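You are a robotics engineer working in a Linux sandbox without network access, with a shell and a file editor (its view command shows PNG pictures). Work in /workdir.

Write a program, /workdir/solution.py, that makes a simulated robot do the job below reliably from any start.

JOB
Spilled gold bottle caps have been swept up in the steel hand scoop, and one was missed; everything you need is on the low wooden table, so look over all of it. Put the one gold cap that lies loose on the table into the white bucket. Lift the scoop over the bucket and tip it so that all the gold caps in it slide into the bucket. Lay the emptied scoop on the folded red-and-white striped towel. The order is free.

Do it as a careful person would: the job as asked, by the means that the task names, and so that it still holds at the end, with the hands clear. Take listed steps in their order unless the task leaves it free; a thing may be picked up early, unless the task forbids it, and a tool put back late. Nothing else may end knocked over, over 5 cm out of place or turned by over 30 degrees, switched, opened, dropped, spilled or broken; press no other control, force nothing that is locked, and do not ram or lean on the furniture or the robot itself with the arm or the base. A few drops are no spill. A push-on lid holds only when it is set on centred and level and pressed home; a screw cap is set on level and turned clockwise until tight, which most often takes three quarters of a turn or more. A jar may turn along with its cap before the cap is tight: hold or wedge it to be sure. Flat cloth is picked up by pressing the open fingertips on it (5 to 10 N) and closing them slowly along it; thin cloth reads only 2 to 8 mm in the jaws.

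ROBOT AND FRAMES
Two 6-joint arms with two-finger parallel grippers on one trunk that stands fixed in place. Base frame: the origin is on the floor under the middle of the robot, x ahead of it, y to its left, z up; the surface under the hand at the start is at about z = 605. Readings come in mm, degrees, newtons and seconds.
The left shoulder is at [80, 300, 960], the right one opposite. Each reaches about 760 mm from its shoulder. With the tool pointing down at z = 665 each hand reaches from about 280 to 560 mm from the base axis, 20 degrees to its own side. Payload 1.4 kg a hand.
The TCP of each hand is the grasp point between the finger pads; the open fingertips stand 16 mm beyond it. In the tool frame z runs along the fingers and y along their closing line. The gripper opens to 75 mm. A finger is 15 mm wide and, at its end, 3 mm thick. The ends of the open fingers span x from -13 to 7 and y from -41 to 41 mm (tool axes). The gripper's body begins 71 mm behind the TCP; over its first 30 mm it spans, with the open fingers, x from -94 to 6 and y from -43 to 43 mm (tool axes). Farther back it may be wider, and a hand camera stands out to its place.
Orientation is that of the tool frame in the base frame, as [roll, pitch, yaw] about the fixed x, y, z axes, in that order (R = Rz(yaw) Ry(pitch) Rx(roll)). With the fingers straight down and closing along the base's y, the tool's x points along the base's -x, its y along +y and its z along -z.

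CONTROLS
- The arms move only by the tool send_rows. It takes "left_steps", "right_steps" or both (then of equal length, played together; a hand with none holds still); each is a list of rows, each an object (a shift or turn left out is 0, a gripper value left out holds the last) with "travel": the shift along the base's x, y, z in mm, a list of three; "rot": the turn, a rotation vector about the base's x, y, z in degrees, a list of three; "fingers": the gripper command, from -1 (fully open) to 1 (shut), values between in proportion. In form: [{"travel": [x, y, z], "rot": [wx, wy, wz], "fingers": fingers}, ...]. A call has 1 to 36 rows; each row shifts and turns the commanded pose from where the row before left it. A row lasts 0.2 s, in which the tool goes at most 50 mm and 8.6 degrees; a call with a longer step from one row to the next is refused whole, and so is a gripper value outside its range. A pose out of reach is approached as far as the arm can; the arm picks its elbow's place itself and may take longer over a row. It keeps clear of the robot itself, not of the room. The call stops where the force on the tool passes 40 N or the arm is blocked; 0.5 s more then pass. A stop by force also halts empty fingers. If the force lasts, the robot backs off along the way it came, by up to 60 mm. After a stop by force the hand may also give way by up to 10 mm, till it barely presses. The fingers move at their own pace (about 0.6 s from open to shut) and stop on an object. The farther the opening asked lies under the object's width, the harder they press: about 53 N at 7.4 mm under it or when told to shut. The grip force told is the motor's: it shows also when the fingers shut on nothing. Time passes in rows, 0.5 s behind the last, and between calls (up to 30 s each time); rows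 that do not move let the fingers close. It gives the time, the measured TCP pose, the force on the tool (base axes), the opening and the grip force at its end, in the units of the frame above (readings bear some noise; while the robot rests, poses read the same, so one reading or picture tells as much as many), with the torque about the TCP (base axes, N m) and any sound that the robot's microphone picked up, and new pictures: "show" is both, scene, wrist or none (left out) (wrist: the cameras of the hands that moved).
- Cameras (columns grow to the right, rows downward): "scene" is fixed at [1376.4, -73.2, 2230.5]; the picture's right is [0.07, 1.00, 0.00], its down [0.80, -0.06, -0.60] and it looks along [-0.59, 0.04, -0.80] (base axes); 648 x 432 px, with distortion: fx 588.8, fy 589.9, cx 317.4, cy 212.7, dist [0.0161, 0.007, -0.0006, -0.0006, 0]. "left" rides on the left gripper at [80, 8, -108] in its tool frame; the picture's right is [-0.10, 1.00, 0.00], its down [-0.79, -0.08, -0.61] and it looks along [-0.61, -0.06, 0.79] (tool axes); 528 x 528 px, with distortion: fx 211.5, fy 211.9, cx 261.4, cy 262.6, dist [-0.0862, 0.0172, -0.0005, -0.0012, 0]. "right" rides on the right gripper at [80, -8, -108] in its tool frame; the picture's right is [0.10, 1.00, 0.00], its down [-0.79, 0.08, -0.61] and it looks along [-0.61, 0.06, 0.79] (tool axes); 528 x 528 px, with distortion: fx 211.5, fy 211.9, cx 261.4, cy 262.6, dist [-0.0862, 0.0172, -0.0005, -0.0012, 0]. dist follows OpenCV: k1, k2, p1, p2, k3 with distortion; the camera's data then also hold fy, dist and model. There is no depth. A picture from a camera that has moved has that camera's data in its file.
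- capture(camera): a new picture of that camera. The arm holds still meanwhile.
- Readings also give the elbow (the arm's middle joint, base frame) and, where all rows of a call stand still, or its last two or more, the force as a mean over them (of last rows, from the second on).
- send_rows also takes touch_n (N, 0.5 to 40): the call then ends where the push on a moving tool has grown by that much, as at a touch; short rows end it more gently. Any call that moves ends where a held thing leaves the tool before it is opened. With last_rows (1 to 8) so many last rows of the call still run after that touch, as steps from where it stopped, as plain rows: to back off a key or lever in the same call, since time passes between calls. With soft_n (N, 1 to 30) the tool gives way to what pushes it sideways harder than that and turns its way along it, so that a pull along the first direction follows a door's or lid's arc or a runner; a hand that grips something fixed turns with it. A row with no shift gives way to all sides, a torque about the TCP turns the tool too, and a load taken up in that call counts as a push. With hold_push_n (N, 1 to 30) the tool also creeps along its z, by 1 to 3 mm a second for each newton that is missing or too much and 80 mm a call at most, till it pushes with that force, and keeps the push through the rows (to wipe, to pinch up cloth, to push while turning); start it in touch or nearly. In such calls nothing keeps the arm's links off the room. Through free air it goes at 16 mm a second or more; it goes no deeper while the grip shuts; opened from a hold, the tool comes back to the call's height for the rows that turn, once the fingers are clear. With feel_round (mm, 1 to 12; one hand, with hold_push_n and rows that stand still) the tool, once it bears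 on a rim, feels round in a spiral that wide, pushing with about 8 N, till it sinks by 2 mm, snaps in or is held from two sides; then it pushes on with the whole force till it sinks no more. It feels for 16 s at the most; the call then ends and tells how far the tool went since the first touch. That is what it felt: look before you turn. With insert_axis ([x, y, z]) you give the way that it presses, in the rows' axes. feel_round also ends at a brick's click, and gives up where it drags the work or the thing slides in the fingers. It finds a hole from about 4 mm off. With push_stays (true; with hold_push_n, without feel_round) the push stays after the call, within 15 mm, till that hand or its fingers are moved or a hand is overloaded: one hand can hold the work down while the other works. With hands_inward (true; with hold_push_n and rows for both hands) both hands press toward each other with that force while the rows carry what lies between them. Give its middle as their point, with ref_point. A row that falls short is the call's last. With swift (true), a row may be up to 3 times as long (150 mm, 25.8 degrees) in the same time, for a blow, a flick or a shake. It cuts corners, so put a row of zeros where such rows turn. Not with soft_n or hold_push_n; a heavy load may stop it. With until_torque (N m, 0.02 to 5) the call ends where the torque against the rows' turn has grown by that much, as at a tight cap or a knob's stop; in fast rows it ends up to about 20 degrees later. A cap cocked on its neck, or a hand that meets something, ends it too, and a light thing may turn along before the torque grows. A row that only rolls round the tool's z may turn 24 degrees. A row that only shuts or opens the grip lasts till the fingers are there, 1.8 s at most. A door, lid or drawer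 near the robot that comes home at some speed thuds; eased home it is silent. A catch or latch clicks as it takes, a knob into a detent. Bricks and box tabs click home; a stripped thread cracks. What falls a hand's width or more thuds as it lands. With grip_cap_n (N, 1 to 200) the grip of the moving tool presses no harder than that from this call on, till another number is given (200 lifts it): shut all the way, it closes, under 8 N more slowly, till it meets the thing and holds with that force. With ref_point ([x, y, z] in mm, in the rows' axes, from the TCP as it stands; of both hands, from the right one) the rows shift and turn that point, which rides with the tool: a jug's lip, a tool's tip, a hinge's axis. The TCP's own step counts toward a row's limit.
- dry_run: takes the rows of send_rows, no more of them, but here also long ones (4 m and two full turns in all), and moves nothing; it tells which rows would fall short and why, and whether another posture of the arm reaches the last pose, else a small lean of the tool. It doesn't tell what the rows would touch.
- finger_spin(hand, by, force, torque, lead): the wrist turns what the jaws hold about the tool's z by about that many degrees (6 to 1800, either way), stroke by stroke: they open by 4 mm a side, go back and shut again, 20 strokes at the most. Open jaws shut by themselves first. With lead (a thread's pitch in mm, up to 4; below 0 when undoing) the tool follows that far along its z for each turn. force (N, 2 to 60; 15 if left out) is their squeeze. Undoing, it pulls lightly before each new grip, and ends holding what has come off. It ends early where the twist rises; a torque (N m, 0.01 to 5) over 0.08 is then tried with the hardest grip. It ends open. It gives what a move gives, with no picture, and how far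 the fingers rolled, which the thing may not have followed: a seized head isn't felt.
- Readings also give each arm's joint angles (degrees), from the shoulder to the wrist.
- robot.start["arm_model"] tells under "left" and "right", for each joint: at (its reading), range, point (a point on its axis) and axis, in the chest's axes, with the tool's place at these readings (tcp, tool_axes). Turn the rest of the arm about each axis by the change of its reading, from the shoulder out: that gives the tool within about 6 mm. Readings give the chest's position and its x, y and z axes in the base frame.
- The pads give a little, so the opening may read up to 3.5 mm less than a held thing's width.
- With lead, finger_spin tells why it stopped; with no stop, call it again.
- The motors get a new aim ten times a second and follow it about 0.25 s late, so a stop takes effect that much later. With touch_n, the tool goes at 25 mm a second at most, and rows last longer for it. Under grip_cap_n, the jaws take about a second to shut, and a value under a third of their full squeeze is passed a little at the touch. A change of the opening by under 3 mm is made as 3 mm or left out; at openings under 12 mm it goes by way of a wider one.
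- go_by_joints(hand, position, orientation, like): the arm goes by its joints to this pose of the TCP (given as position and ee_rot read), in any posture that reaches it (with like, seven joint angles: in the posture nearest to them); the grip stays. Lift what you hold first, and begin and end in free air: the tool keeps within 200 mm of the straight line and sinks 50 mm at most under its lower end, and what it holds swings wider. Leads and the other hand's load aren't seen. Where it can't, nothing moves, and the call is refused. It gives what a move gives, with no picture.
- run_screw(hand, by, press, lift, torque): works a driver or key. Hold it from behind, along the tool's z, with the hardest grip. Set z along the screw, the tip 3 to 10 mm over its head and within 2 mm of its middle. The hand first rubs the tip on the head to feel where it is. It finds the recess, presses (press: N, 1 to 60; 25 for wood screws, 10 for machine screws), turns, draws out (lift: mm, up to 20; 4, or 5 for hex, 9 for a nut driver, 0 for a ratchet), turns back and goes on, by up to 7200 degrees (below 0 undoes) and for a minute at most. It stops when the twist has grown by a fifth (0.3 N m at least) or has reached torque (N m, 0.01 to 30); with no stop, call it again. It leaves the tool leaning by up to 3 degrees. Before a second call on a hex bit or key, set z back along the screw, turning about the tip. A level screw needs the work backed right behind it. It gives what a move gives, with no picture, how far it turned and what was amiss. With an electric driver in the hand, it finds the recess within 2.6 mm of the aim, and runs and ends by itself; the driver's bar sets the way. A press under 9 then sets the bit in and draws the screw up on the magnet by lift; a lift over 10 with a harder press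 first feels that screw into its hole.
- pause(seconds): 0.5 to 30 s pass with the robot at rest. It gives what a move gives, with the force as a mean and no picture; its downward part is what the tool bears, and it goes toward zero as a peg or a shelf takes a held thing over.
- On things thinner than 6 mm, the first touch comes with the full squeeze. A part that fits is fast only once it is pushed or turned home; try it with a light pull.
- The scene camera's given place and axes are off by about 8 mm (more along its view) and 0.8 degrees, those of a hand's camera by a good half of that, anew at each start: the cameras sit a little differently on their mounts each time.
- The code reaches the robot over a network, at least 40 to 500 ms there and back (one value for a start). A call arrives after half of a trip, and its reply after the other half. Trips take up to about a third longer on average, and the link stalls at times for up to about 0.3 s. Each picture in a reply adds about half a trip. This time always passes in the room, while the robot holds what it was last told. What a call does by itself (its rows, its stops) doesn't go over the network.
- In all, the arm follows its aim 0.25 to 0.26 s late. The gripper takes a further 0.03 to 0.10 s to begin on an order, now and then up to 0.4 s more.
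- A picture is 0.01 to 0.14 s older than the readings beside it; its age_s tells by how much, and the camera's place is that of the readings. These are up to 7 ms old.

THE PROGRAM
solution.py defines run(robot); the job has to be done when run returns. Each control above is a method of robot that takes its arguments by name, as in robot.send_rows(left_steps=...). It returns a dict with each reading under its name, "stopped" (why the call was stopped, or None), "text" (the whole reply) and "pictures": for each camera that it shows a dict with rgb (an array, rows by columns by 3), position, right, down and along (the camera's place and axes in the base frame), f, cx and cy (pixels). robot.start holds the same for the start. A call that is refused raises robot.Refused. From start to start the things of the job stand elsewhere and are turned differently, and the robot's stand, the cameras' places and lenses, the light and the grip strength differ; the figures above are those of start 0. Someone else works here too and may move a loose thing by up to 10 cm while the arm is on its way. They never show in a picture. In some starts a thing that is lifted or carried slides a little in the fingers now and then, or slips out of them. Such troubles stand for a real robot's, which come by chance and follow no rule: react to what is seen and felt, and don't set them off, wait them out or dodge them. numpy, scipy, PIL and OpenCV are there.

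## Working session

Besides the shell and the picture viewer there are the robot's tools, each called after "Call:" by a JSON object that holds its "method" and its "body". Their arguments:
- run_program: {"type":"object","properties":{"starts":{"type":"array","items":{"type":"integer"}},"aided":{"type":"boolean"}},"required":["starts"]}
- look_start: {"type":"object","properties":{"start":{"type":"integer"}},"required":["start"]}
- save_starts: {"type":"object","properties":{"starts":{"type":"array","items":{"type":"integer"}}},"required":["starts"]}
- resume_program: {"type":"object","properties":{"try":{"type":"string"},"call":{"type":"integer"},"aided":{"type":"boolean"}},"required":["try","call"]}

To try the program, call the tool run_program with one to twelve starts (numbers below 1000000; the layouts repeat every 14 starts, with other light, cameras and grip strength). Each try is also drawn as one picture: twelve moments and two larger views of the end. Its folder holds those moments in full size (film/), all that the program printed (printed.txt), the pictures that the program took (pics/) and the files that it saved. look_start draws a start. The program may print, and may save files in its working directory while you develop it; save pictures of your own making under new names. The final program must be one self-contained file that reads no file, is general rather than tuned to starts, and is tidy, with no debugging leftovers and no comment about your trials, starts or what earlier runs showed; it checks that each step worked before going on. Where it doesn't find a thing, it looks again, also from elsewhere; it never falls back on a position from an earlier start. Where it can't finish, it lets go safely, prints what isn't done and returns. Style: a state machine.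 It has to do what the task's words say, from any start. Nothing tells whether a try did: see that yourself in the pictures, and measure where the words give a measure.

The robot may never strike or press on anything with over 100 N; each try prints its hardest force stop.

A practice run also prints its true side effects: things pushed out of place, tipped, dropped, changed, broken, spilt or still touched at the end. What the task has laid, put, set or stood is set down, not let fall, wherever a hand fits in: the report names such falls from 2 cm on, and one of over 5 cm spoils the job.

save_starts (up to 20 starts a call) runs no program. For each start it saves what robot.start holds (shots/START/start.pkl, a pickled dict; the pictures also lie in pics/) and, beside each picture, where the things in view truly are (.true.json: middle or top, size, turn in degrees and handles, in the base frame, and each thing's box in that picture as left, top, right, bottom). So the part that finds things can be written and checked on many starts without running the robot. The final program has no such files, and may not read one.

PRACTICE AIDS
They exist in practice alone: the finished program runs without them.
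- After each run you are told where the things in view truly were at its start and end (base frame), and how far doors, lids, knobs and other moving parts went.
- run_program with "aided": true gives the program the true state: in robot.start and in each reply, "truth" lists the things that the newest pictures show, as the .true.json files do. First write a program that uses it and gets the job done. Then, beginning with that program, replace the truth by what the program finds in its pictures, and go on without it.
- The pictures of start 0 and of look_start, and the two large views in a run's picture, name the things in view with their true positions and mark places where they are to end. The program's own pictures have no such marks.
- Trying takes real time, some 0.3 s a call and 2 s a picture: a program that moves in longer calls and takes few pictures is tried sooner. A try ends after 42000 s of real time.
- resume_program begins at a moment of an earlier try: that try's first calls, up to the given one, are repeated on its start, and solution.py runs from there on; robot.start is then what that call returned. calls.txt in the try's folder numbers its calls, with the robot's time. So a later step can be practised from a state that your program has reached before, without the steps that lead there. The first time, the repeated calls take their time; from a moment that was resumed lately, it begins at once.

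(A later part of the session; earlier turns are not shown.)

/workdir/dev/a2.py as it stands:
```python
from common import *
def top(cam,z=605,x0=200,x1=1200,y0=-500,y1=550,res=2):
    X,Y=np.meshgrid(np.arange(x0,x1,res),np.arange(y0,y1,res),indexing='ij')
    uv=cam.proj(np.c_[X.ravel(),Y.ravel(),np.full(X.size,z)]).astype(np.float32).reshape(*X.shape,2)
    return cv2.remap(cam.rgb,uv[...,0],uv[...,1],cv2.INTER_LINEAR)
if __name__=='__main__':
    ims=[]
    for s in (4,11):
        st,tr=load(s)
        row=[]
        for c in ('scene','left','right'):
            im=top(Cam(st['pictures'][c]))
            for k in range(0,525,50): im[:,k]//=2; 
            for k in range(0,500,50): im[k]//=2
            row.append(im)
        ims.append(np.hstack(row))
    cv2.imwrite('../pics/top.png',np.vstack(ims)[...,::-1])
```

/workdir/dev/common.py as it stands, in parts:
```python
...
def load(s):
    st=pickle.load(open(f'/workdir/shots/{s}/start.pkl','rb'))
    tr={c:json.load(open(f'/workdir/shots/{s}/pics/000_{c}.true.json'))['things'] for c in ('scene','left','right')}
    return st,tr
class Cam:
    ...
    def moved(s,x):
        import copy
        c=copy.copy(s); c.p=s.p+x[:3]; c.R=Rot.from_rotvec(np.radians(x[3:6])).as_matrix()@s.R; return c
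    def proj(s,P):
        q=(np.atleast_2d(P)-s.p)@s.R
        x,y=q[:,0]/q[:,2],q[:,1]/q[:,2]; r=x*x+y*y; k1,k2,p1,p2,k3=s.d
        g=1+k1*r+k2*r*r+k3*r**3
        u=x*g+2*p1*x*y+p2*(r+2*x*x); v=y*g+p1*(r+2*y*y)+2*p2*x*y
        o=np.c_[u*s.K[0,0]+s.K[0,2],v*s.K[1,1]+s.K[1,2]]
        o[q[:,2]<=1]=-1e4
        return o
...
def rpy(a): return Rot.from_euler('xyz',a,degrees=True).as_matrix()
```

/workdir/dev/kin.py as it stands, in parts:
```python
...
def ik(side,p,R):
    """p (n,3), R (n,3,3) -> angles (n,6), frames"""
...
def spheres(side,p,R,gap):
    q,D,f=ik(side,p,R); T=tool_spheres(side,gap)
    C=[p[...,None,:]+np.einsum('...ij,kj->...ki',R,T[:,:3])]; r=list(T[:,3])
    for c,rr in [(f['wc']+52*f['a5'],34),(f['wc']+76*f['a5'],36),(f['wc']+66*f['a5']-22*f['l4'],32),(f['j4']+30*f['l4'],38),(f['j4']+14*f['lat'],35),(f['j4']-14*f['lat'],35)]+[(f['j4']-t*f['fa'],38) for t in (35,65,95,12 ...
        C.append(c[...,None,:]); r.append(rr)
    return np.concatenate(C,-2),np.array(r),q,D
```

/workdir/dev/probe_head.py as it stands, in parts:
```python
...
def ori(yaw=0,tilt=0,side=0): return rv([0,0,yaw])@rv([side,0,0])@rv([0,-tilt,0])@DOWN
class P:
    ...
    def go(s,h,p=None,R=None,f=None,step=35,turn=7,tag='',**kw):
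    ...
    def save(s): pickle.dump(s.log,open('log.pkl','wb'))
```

View /workdir/pics/p1.png

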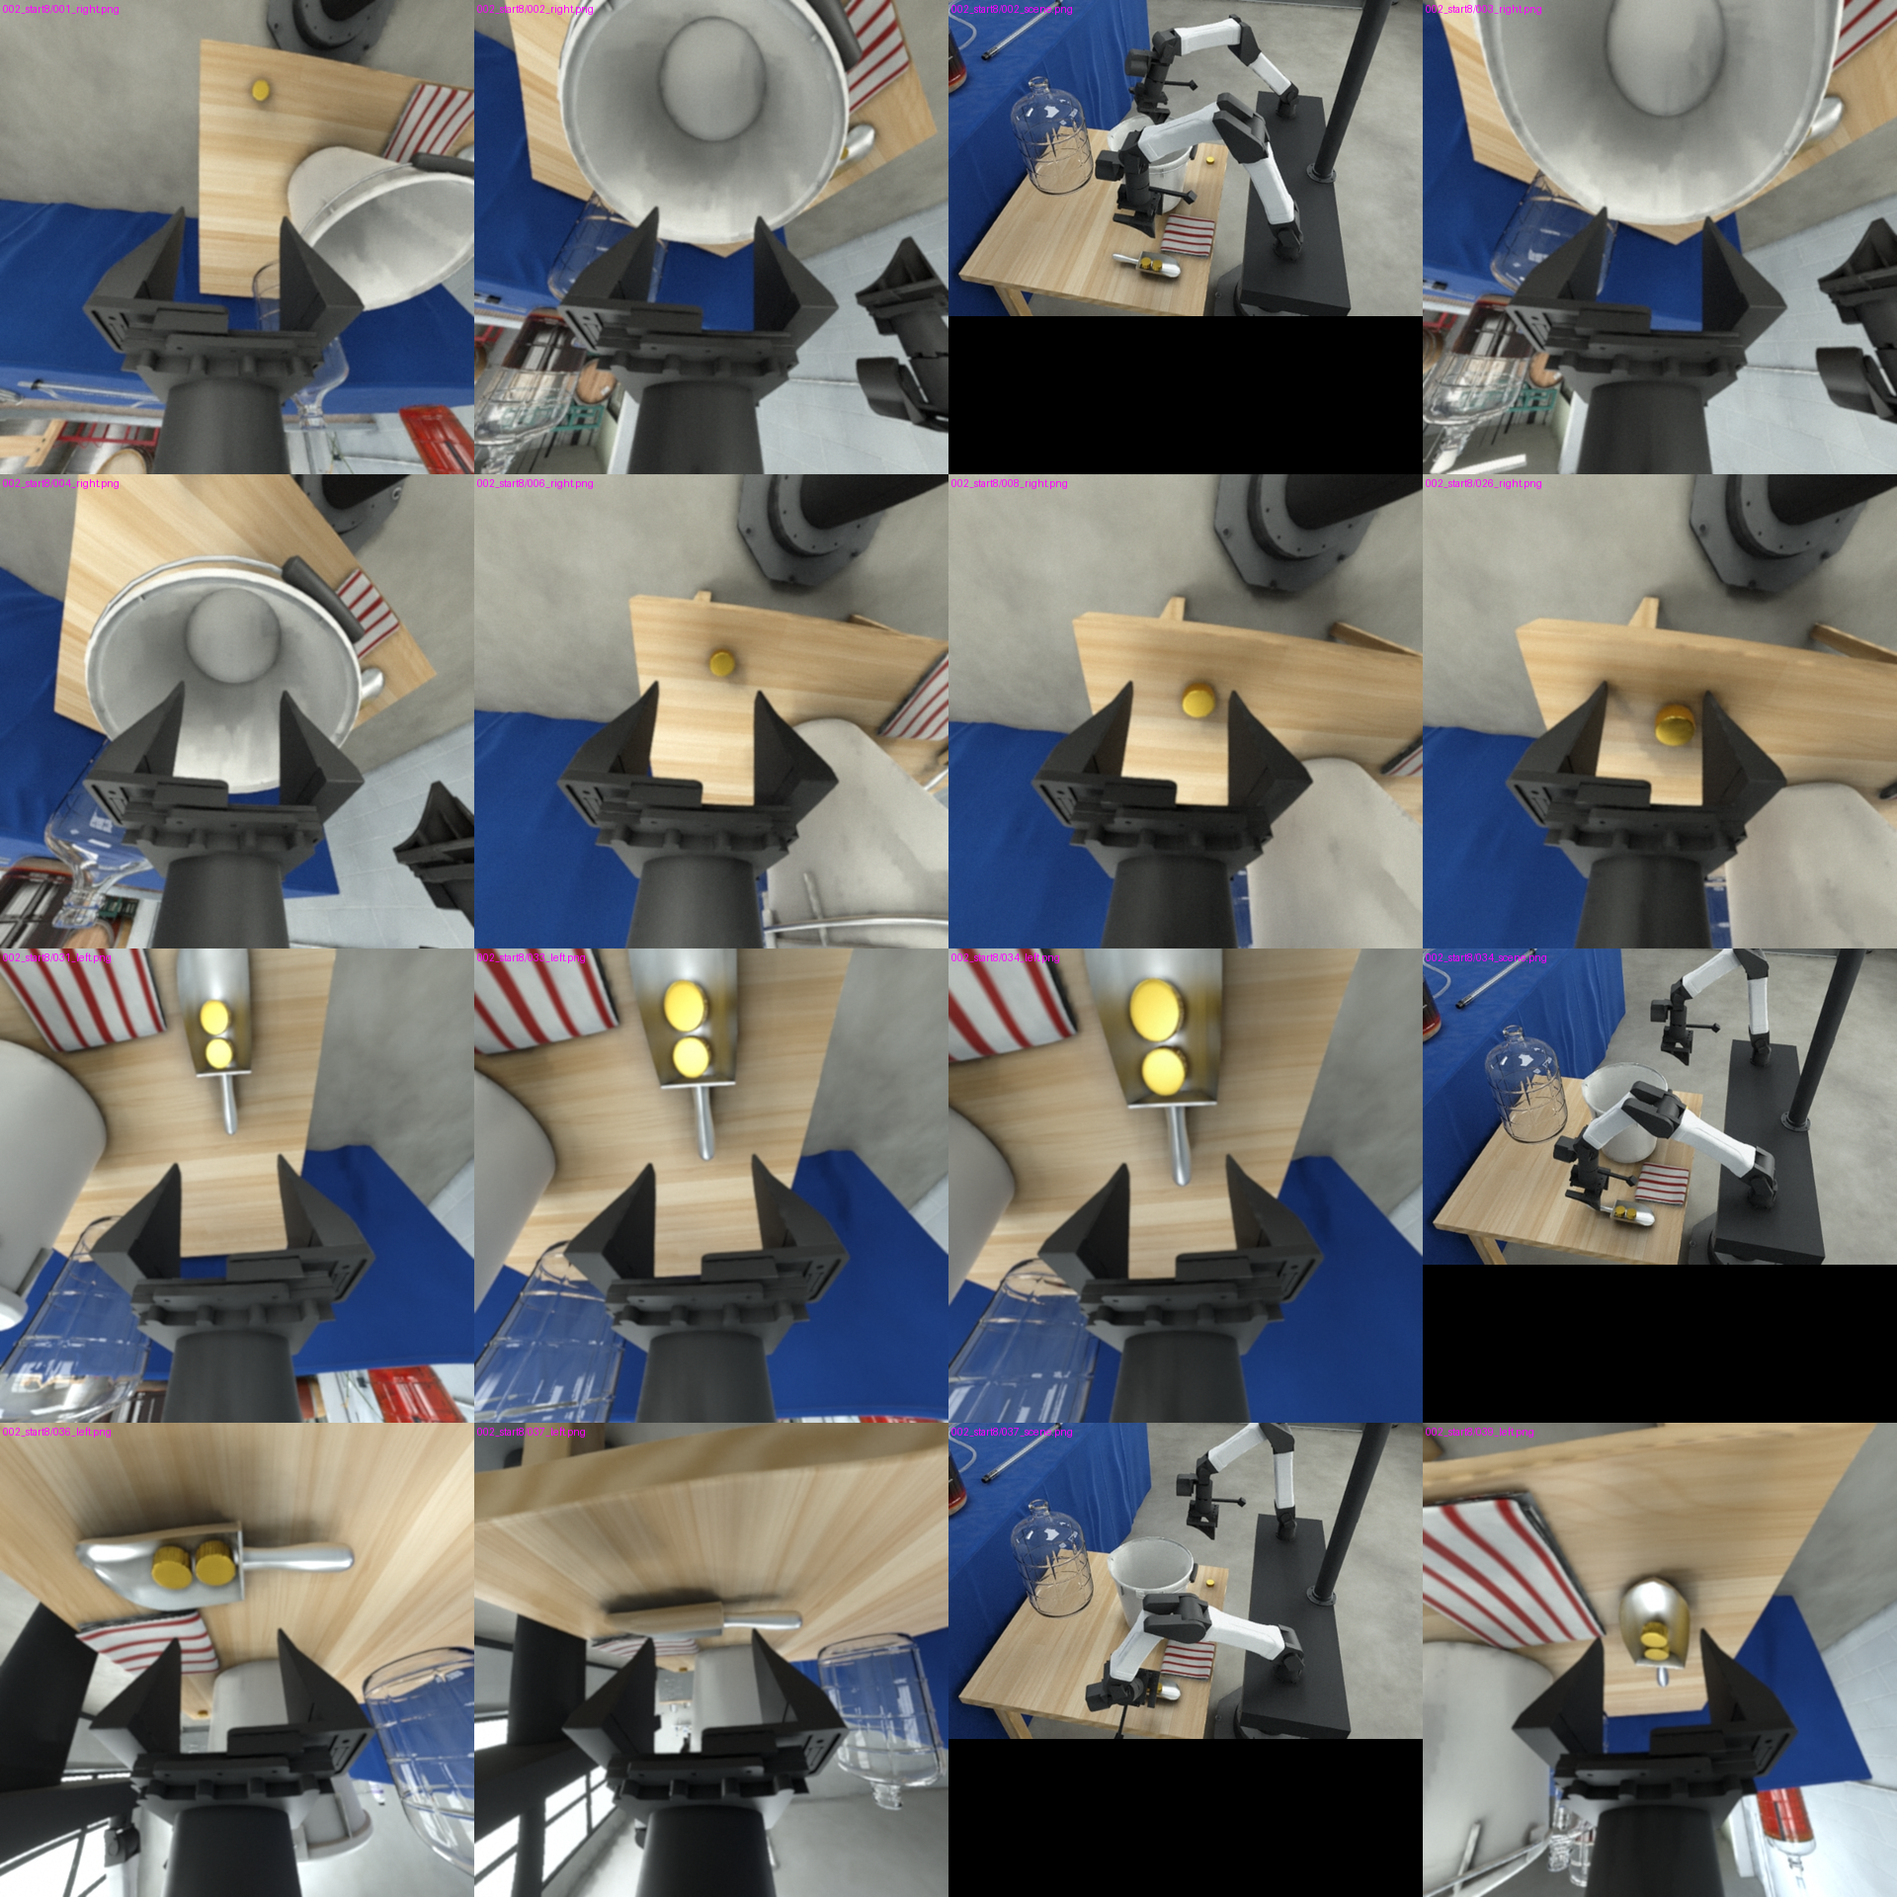

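```bash
cd /workdir/dev; cat > a4.py <<'EOF'
from common import *
from a2 import top
P=pickle.load(open('startposes.pkl','rb'))
L=pickle.load(open('../runs/002_start8/log.pkl','rb'))
D={}
for k,o in L: D.setdefault(k,o)
print(D['over2']['text'][-400:]); print(D['over2'].keys())
def grid(im,res,step=20):
    im=im.copy()
    for k in range(0,im.shape[1],int(step/res)): im[::3,k]=(255,0,0) if abs(k-im.shape[1]/2)<1 else (0,90,255)
    for k in range(0,im.shape[0],int(step/res)): im[k,::3]=(255,0,0) if abs(k-im.shape[0]/2)<1 else (0,90,255)
    return im
ims=[]
for s in (11,7):
    st,tr=load(s); B=[t for t in tr['scene'] if t['name']=='bucket'][0]['centre']
    cam=Cam(st['pictures']['scene']).moved(P[s,'scene'])
    ims.append(grid(top(cam,870,B[0]-160,B[0]+160,B[1]-160,B[1]+160,2/3),2/3))
    if s==11: ims.append(grid(top(cam,607,B[0]-160,B[0]+160,B[1]-160,B[1]+160,2/3),2/3))
B=[500,-50]
cam=Cam(D['over3']['pictures']['right']); ims.append(grid(top(cam,870,B[0]-160,B[0]+160,B[1]-160,B[1]+160,2/3),2/3))
ims=[i[:480,:480] for i in ims]
for k,z in (('home',630),('s680',640),('side',630)):
    ims.append(grid(top(Cam(D[k]['pictures']['left']),z,330,570,140,380,.5),.5))
cam=Cam(D['side2']['pictures']['left'])
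X,Z=np.meshgrid(np.arange(330,570,.5),np.arange(725,485,-.5))
uv=cam.proj(np.c_[X.ravel(),np.full(X.size,260),Z.ravel()]).astype(np.float32).reshape(*X.shape,2)
ims.append(grid(cv2.remap(cam.rgb,uv[...,0],uv[...,1],cv2.INTER_LINEAR),.5))
cv2.imwrite('../pics/meas.png',np.vstack([np.hstack(ims[:4]),np.hstack(ims[4:])])[...,::-1])
EOF
python3 a4.py
```

```text
oint angles: [30.1, 62.4, 0.0, 16.0, 85.5, 90.1, 0.3]
right_elbow: [279.9, -172.9, 1081.9]
right hand out of reach, approached as far as the arm can: row 1 (row 1: joint 4 at its end (1 is at the shoulder); short by 5.0 mm and 0.0 degrees)
right joints allow a turn about the tool's z of: [10.0, -10.0]
chest position: [0.0, 0.1, 959.9]
chest axes: [[1.0, 0.0, 0.0], [0.0, 1.0, 0.0], [0.0, 0.0, 1.0]]
dict_keys(['stopped', 'text', 'time', 'left_position', 'left_ee_rot', 'left_contact_force', 'left_torque', 'left_finger_gap', 'left_grasp_force', 'left_joint angles', 'left_elbow', 'right_position', 'right_ee_rot', 'right_contact_force', 'right_torque', 'right_finger_gap', 'right_grasp_force', 'right_joint angles', 'right_elbow', 'right hand out of reach, approached as far as the arm can', "right joints allow a turn about the tool's z of", 'chest position', 'chest axes', 'truth', 'pictures'])
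```

View /workdir/pics/meas.png

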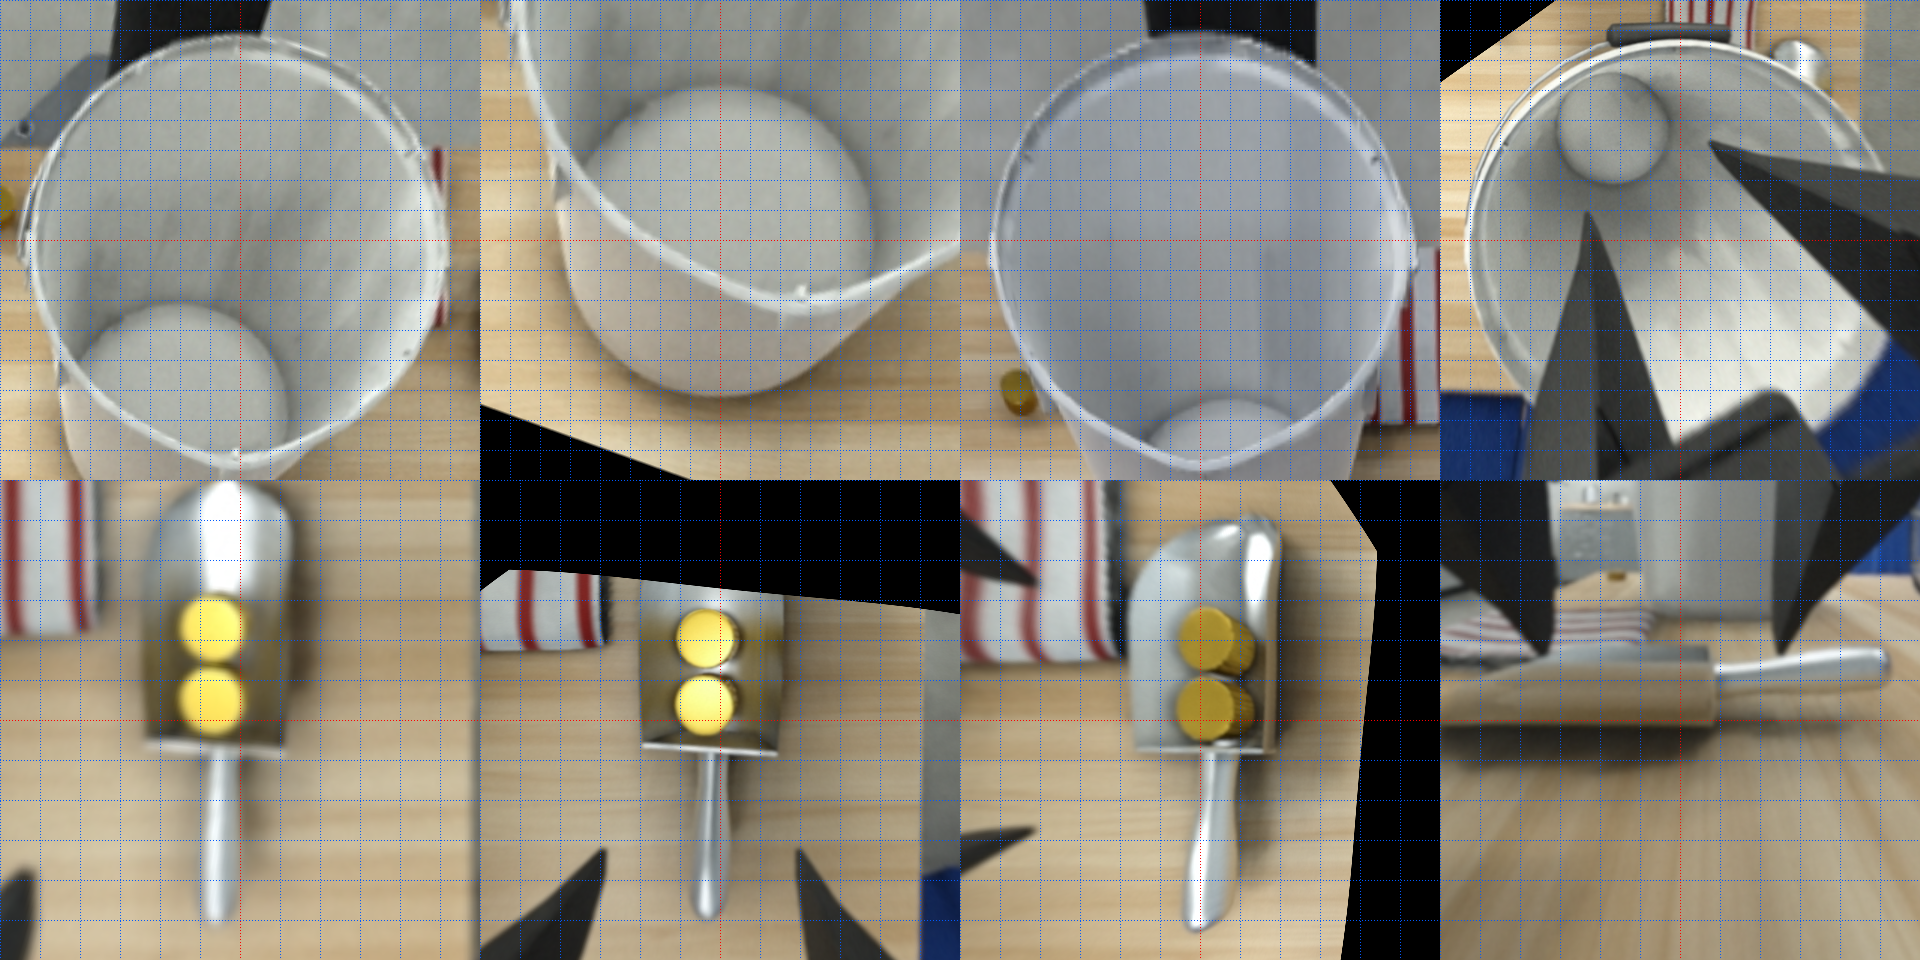

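```bash
cd /workdir/dev; sed -i "s/(f\['wc'\]+52\*f\['a5'\],34),(f\['wc'\]+76\*f\['a5'\],36),(f\['wc'\]+66\*f\['a5'\]-22\*f\['l4'\],32)/(f['wc']+48*f['a5'],33),(f['wc']+68*f['a5'],35),(f['wc']+62*f['a5']-22*f['l4'],31)/" kin.py; cat > a5.py <<'EOF'
from common import *
from kin import *
DOWN=np.diag([-1.,1,-1])
def rv(v): return Rot.from_rotvec(np.radians(v)).as_matrix()
def bucket_dist(C,B):
    r=np.hypot(C[...,0]-B[0],C[...,1]-B[1]); z=C[...,2]
    a=np.array([102,605.]); d=np.array([30,265.])
    t=np.clip(((r-a[0])*d[0]+(z-a[1])*d[1])/(d@d),0,1)
    return np.minimum(np.hypot(r-a[0]-t*d[0],z-a[1]-t*d[1])-3,np.hypot(r-143,z-850)-16)
rng=np.random.default_rng(0)
def ev(X,B,side,z,gap=45):
    az=np.degrees(np.arctan2(B[1]-300*side,B[0]-60)); n=len(X); o=np.zeros(n)
    A=rv([0,0,az]); p=np.c_[X[:,:2],o]@A.T+[B[0],B[1],z]
    R=A@rv(np.c_[X[:,3],-X[:,2],o])@rv(np.c_[o,o,X[:,4]])@DOWN
    C,r,q,D=spheres(side,p,R,gap)
    cl=bucket_dist(C,B)-r
    pen=np.maximum(0,D-505)*2+np.maximum(0,abs(q[:,3])-83)*3+np.maximum(0,abs(q[:,5])-110)
    return cl.min(1)-pen,cl.argmin(1),q,D
for dist in (450,480,505,533,550,575,595,620,650,690):
  B=(60+dist,-300)
  for z,free in ((622,1),(622,0),(700,0),(800,0),(900,0),(940,0)):
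    m=np.array([0,0,10,0,0.]); s=np.array([40,30*free,15,10*free,70*free])
    for it in range(25):
        X=m+s*rng.standard_normal((400,5)); X[0]=m
        v,a,q,D=ev(X,B,-1,z); k=np.argsort(-v)[:30]; m=X[k[0]]; s=0.6*s+0.4*X[k].std(0)
    if z<700 or dist in (505,595): print(dist,z,free,m,round(v[k[0]],1),a[k[0]],q[k[0]],round(D[k[0]]))
EOF
python3 a5.py
```

```text
450 622 1 [   8.5   49.2    8.3   22.4 -115.1] 13.6 27 [ -6.8  72.6  87.1  14.4  23.2 109.5] 414
450 622 0 [23.2  0.  15.   0.   0. ] -1.4 6 [ 0.  72.4 75.2 17.5  0.   0. ] 444
480 622 1 [ 18.3 -31.   10.9 -15.1 112.9] 13.4 27 [   6.4   75.1   77.2   18.3  -16.1 -107.9] 439
480 622 0 [65.4  0.  43.8  0.   0. ] 3.7 27 [  0.   73.1  87.4 -24.3   0.    0. ] 413
505 622 1 [ 13.9 -28.4   7.6 -14.1 115. ] 11.9 27 [   6.    80.3   63.3   30.2  -14.8 -109.8] 469
505 622 0 [62.4  0.  41.4  0.   0. ] 2.6 6 [  0.   76.4  76.4 -14.2   0.    0. ] 441
505 700 0 [71.6  0.  49.2  0.   0. ] 15.5 27 [  0.   63.3  88.7 -21.2   0.    0. ] 410
505 800 0 [-72.2   0.  -10.7   0.    0. ] 37.2 27 [ 0.  70.6 37.8 82.3  0.   0. ] 505
505 900 0 [-3.8  0.  14.9  0.   0. ] 97.4 1 [ 0.  52.9 45.3 66.8  0.   0. ] 497
505 940 0 [-6.1  0.  25.1  0.   0. ] 115.0 0 [ 0.  38.6 63.  53.3  0.   0. ] 469
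533 622 1 [ 10.2 -19.5   5.7  -9.4 111.1] 9.0 40 [   5.4   88.4   43.1   43.7   -9.9 -106.2] 499
533 622 0 [58.1  0.  38.1  0.   0. ] 1.2 27 [ 0.  82.  60.7 -0.8  0.   0. ] 474
550 622 1 [-722.   348.4   38.4    3.   206.2] 655.3 10 [133.5  91.1  52.8  62.8 -28.9 -65.6] 487
550 622 0 [-70.7   0.    5.5   0.    0. ] -3.0 29 [ 0.  83.1 50.8 40.6  0.   0. ] 490
575 622 1 [-54.1 -30.9  12.7  -7.7  12.5] -3.0 30 [  0.1  87.   42.8  37.4  -7.6 -13.2] 500
575 622 0 [-60.2   0.   10.4   0.    0. ] -3.0 30 [ 0.  88.3 39.2 42.1  0.   0. ] 504
595 622 1 [-608.7  463.    80.8   32.6   36.4] 612.6 43 [112.4  96.5  53.9  37.1 -87.1  83.2] 485
595 622 0 [-79.5   0.   10.2   0.    0. ] -10.7 38 [ 0.  89.  37.8 43.   0.   0. ] 505
595 700 0 [68.4  0.  46.3  0.   0. ] 13.8 27 [ 0.  84.9 38.7 10.1  0.   0. ] 504
595 800 0 [-72.1   0.   11.5   0.    0. ] 23.6 7 [ 0.  68.7 37.8 62.   0.   0. ] 505
595 900 0 [-38.3   0.   25.4   0.    0. ] 80.5 1 [ 0.  57.9 37.8 58.9  0.   0. ] 505
595 940 0 [-30.8   0.   30.6   0.    0. ] 106.7 0 [ 0.  53.8 37.8 57.7  0.   0. ] 505
620 622 1 [-761.9  399.1   64.1   56.    95.9] 708.6 43 [132.1  97.3  56.3  38.  -85.   46.8] 481
620 622 0 [-502.1    0.     5.4    0.     0. ] 217.2 43 [  0.   59.9 159.5 -44.7   0.    0. ] 152
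650 622 1 [-826.1 -382.9   45.1  -31.8 -218.6] 754.2 43 [-136.8   92.3   62.9   40.9   53.5   73.6] 470
650 622 0 [-455.4    0.    25.2    0.     0. ] 232.2 43 [  0.   63.5 159.7 -68.3   0.    0. ] 152
690 622 1 [-669.  -466.3   60.8  -19.7  -99.8] 670.3 10 [-105.9   94.9   49.2   31.7   63.8   -3.5] 492
690 622 0 [-471.6    0.    29.6    0.     0. ] 263.3 43 [  0.   64.3 157.8 -71.6   0.    0. ] 160
```

```bash
cd /workdir; cat dev/probe_head.py > solution.py; cat >> solution.py <<'EOF'
def run(robot):
    a=P(robot)
    try:
        a.go('left',[380,300,960],tag='up')
        a.go('right',[380,-300,940],tag='up')
        a.go('right',[370,-200,930],ori(18,0),tag='r')
        a.go('left',[360,-20,1120],ori(-80,52),show='both',tag='look1')
        a.go('right',[370+42+14,-200+14-42,930],ori(18+90,0),tag='r90',f=0.15)
        o=robot.capture(camera='left'); print(o.keys()); a.log.append(('look2',o))
        a.go('right',[370+42-14,-200+14+42,930],ori(18-88,0),tag='r-90')
        o=robot.capture(camera='left'); a.log.append(('look3',o))
        a.go('right',[370,-200,930],ori(18,0),tag='r0',f=0.15)
        a.go('left',[500,-20,1120],ori(-100,52),show='both',tag='look4')
        print(robot.dry_run(right_steps=[{'travel':[300,0,0]}]))
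    finally: a.save()
EOF
```

```text
(no output)
```

Call:
{"method": "run_program", "body": {"starts": [11], "aided": true}}

```text
start 11: the program ran to its end; ended at 23 s after 11 calls; force stops 0; side effects: none; picture: runs/003_start11/film.png
truly, at the start (base frame, mm): spare screw cap middle [363.0, -215.0, 613.0], turned -34.0 degrees; bucket middle [550.0, -50.0, 737.0], turned -90.0 degrees; flour scoop middle [500.0, 260.0, 626.0], turned 0.0 degrees; spare screw cap middle [500.0, 258.0, 622.0], turned -90.0 degrees; spare screw cap middle [464.0, 259.0, 621.0], turned -90.0 degrees; folded tea towel middle [390.0, 120.0, 613.0], turned -90.0 degrees; bucket handle middle [417.0, -50.0, 843.0], turned to 93.0 degrees (shut 93.0, open -93.0)
truly, at the end (base frame, mm): spare screw cap middle [363.0, -215.0, 613.0], turned -34.0 degrees; bucket middle [550.0, -50.0, 737.0], turned -90.0 degrees; flour scoop middle [500.0, 260.0, 626.0], turned 0.0 degrees; spare screw cap middle [500.0, 258.0, 622.0], turned -90.0 degrees; spare screw cap middle [464.0, 259.0, 621.0], turned -90.0 degrees; folded tea towel middle [390.0, 120.0, 613.0], turned -90.0 degrees; bucket handle middle [417.0, -50.0, 843.0], turned to 93.0 degrees (shut 93.0, open -93.0)
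truly, parts that move: bucket handle turns from 93 (shut) to -93 (open) degrees: 93 at the start, 93 to 93 on the way, 93 at the end
up left t 1.2 cmd [380. 300. 960.] err [-1.4 -0.3 -5.5] [-0.1  0.8  0.1] F [-1.3, -1.6, -2.8] gap 75.1 0.1 None
up right t 2.4 cmd [ 380. -300.  940.] err [-1.2  1.5 -3.4] [-0.   0.7 -0.1] F [1.7, 0.7, -2.4] gap 75.1 0.1 None
r right t 3.7 cmd [ 370. -200.  930.] err [-0.9  1.8  2.9] [0.3 0.2 0.1] F [-5.6, -2.2, -1.3] gap 75.1 0.1 None
look1 left t 7.2 cmd [ 360.  -20. 1120.] err [0.1 4.9 0.4] [ 0.1 -0.   0.8] F [-6.8, 4.5, -6.3] gap 75.1 0.1 None
r90 right t 10.8 cmd [ 426. -228.  930.] err [ 0.9  0.5 -2.9] [-0.2  0.3 -0.3] F [3.3, 1.5, 0.3] gap 32.2 0.0 None
dict_keys(['stopped', 'text', 'taken', 'truth', 'pictures'])
r-90 right t 17.1 cmd [ 398. -144.  930.] err [-0.4 -2.3 -1.4] [-0.3  0.4 -0.1] F [4.7, 1.5, 0.8] gap 32.2 0.0 None
r0 right t 20.8 cmd [ 370. -200.  930.] err [-0.4 -2.5 -2.7] [-0.3  0.5 -0.8] F [2.9, -0.2, -1.0] gap 32.2 0.1 None
look4 left t 22.1 cmd [ 500.  -20. 1120.] err [-67.6   1.4   0.6] [-0.1 -0.6  9.7] F [-4.3, 1.3, -0.5] gap 75.1 0.0 None
{'stopped': None, 'text': 'right hand would fall short: row 1 (row 1: joint 4 at its end (1 is at the shoulder); short by 186.0 mm and 0.0 degrees; no clear posture reaches the last pose from here)', 'right hand would fall short': 'row 1 (row 1: joint 4 at its end (1 is at the shoulder); short by 186.0 mm and 0.0 degrees; no clear posture reaches the last pose from here)', 'truth': [{'name': 'spare screw cap', 'centre': [363.0, -215.0, 613.0], 'size': [32.0, 32.0, 16.0], 'yaw': -34.0, 'tilt': 0, 'foot_top_z': [605.0, 621.0]}, {'name': 'bucket', 'centre': [550.0, -50.0, 737.0], 'size': [280.0, 276.0, 265.0], 'yaw': -90.0, 'tilt': 0, 'foot_top_z': [605.0, 870.0]}, {'name': 'flour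 scoop', 'centre': [500.0, 260.0, 626.0], 'size': [219.0, 75.0, 41.0], 'yaw': 0.0, 'tilt': 0, 'foot_top_z': [605.0, 646.0], 'handles': [[565.0, 261.0, 630.0]]}, {'name': 'spare screw cap', 'centre': [500.0, 258.0, 622.0], 'size': [32.0, 32.0, 16.0], 'yaw': -90.0, 'tilt': 8, 'foot_top_z': [612.0, 632.0]}, {'name': 'spare screw cap', 'centre': [464.0, 259.0, 621.0], 'size': [32.0, 32.0, 16.0], 'yaw': -90.0, 'tilt': 11, 'foot_top_z': [610.0, 632.0]}, {'name': 'folded tea towel', 'centre': [390.0, 120.0, 613.0], 'size': [158.0, 164.0, 17.0], 'yaw': -90.0, 'tilt': 0, 'foot_top_z': [605.0, 622.0]}, {'name': 'bucket handle', 'centre': [417.0, -50.0, 843.0], 'handles': [[404.0, -50.0, 842.0]], 'moves': 'turns', 'axis': [0.0, -1.0, 0.0], 'pivot': [550.0, -50.0, 850.0], 'now': 93.0, 'shut_open': [93.0, -93.0]}], 'pictures': {}}
```

```bash
cd /workdir/dev; cat > a6.py <<'EOF'
from common import *
from kin import *
L=pickle.load(open('../runs/003_start11/log.pkl','rb')); D=dict(L)
ims=[]
for k,k2 in (('look1','look1'),('look2','r90'),('look3','r-90')):
    cam=Cam(D[k]['pictures']['left']); o=D[k2]; p=np.array(o['right_position']); R=rpy(o['right_ee_rot'])
    q,_,f=ik(-1,p,R); C,r,_,_=spheres(-1,p,R,o['right_finger_gap'])
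    U,V=np.meshgrid(np.arange(-160,140,.5),np.arange(-140,220,.5))
    P=f['wc']+U[...,None]*f['a5']+V[...,None]*f['l4']
    uv=cam.proj(P.reshape(-1,3)).astype(np.float32).reshape(*U.shape,2)
    im=cv2.remap((255*(cam.rgb/255)**.6).astype(np.uint8),uv[...,0],uv[...,1],cv2.INTER_CUBIC)
    for g in range(0,600,40): im[::4,g]=(0,90,255) if g!=320 else (255,0,255)
    for g in range(0,720,40): im[g,::4]=(0,90,255) if g!=280 else (255,0,255)
    m=np.zeros(U.shape,np.uint8); d=P-cam.p; d/=np.linalg.norm(d,axis=-1,keepdims=True)
    for c,rr in zip(C,r): m|=np.linalg.norm(np.cross(d,c-cam.p),axis=-1)<rr
    cv2.drawContours(im,cv2.findContours(m,cv2.RETR_LIST,1)[0],-1,(255,0,0),1)
    ims.append(im); print(cam.p-f['wc'])
cv2.imwrite('../pics/arm3.png',np.hstack(ims)[...,::-1])
EOF
python3 a6.py
```

```text
[-68.3 302.2  25.6]
[-71.  302.   32.3]
[-70.4 303.6  30.7]
```

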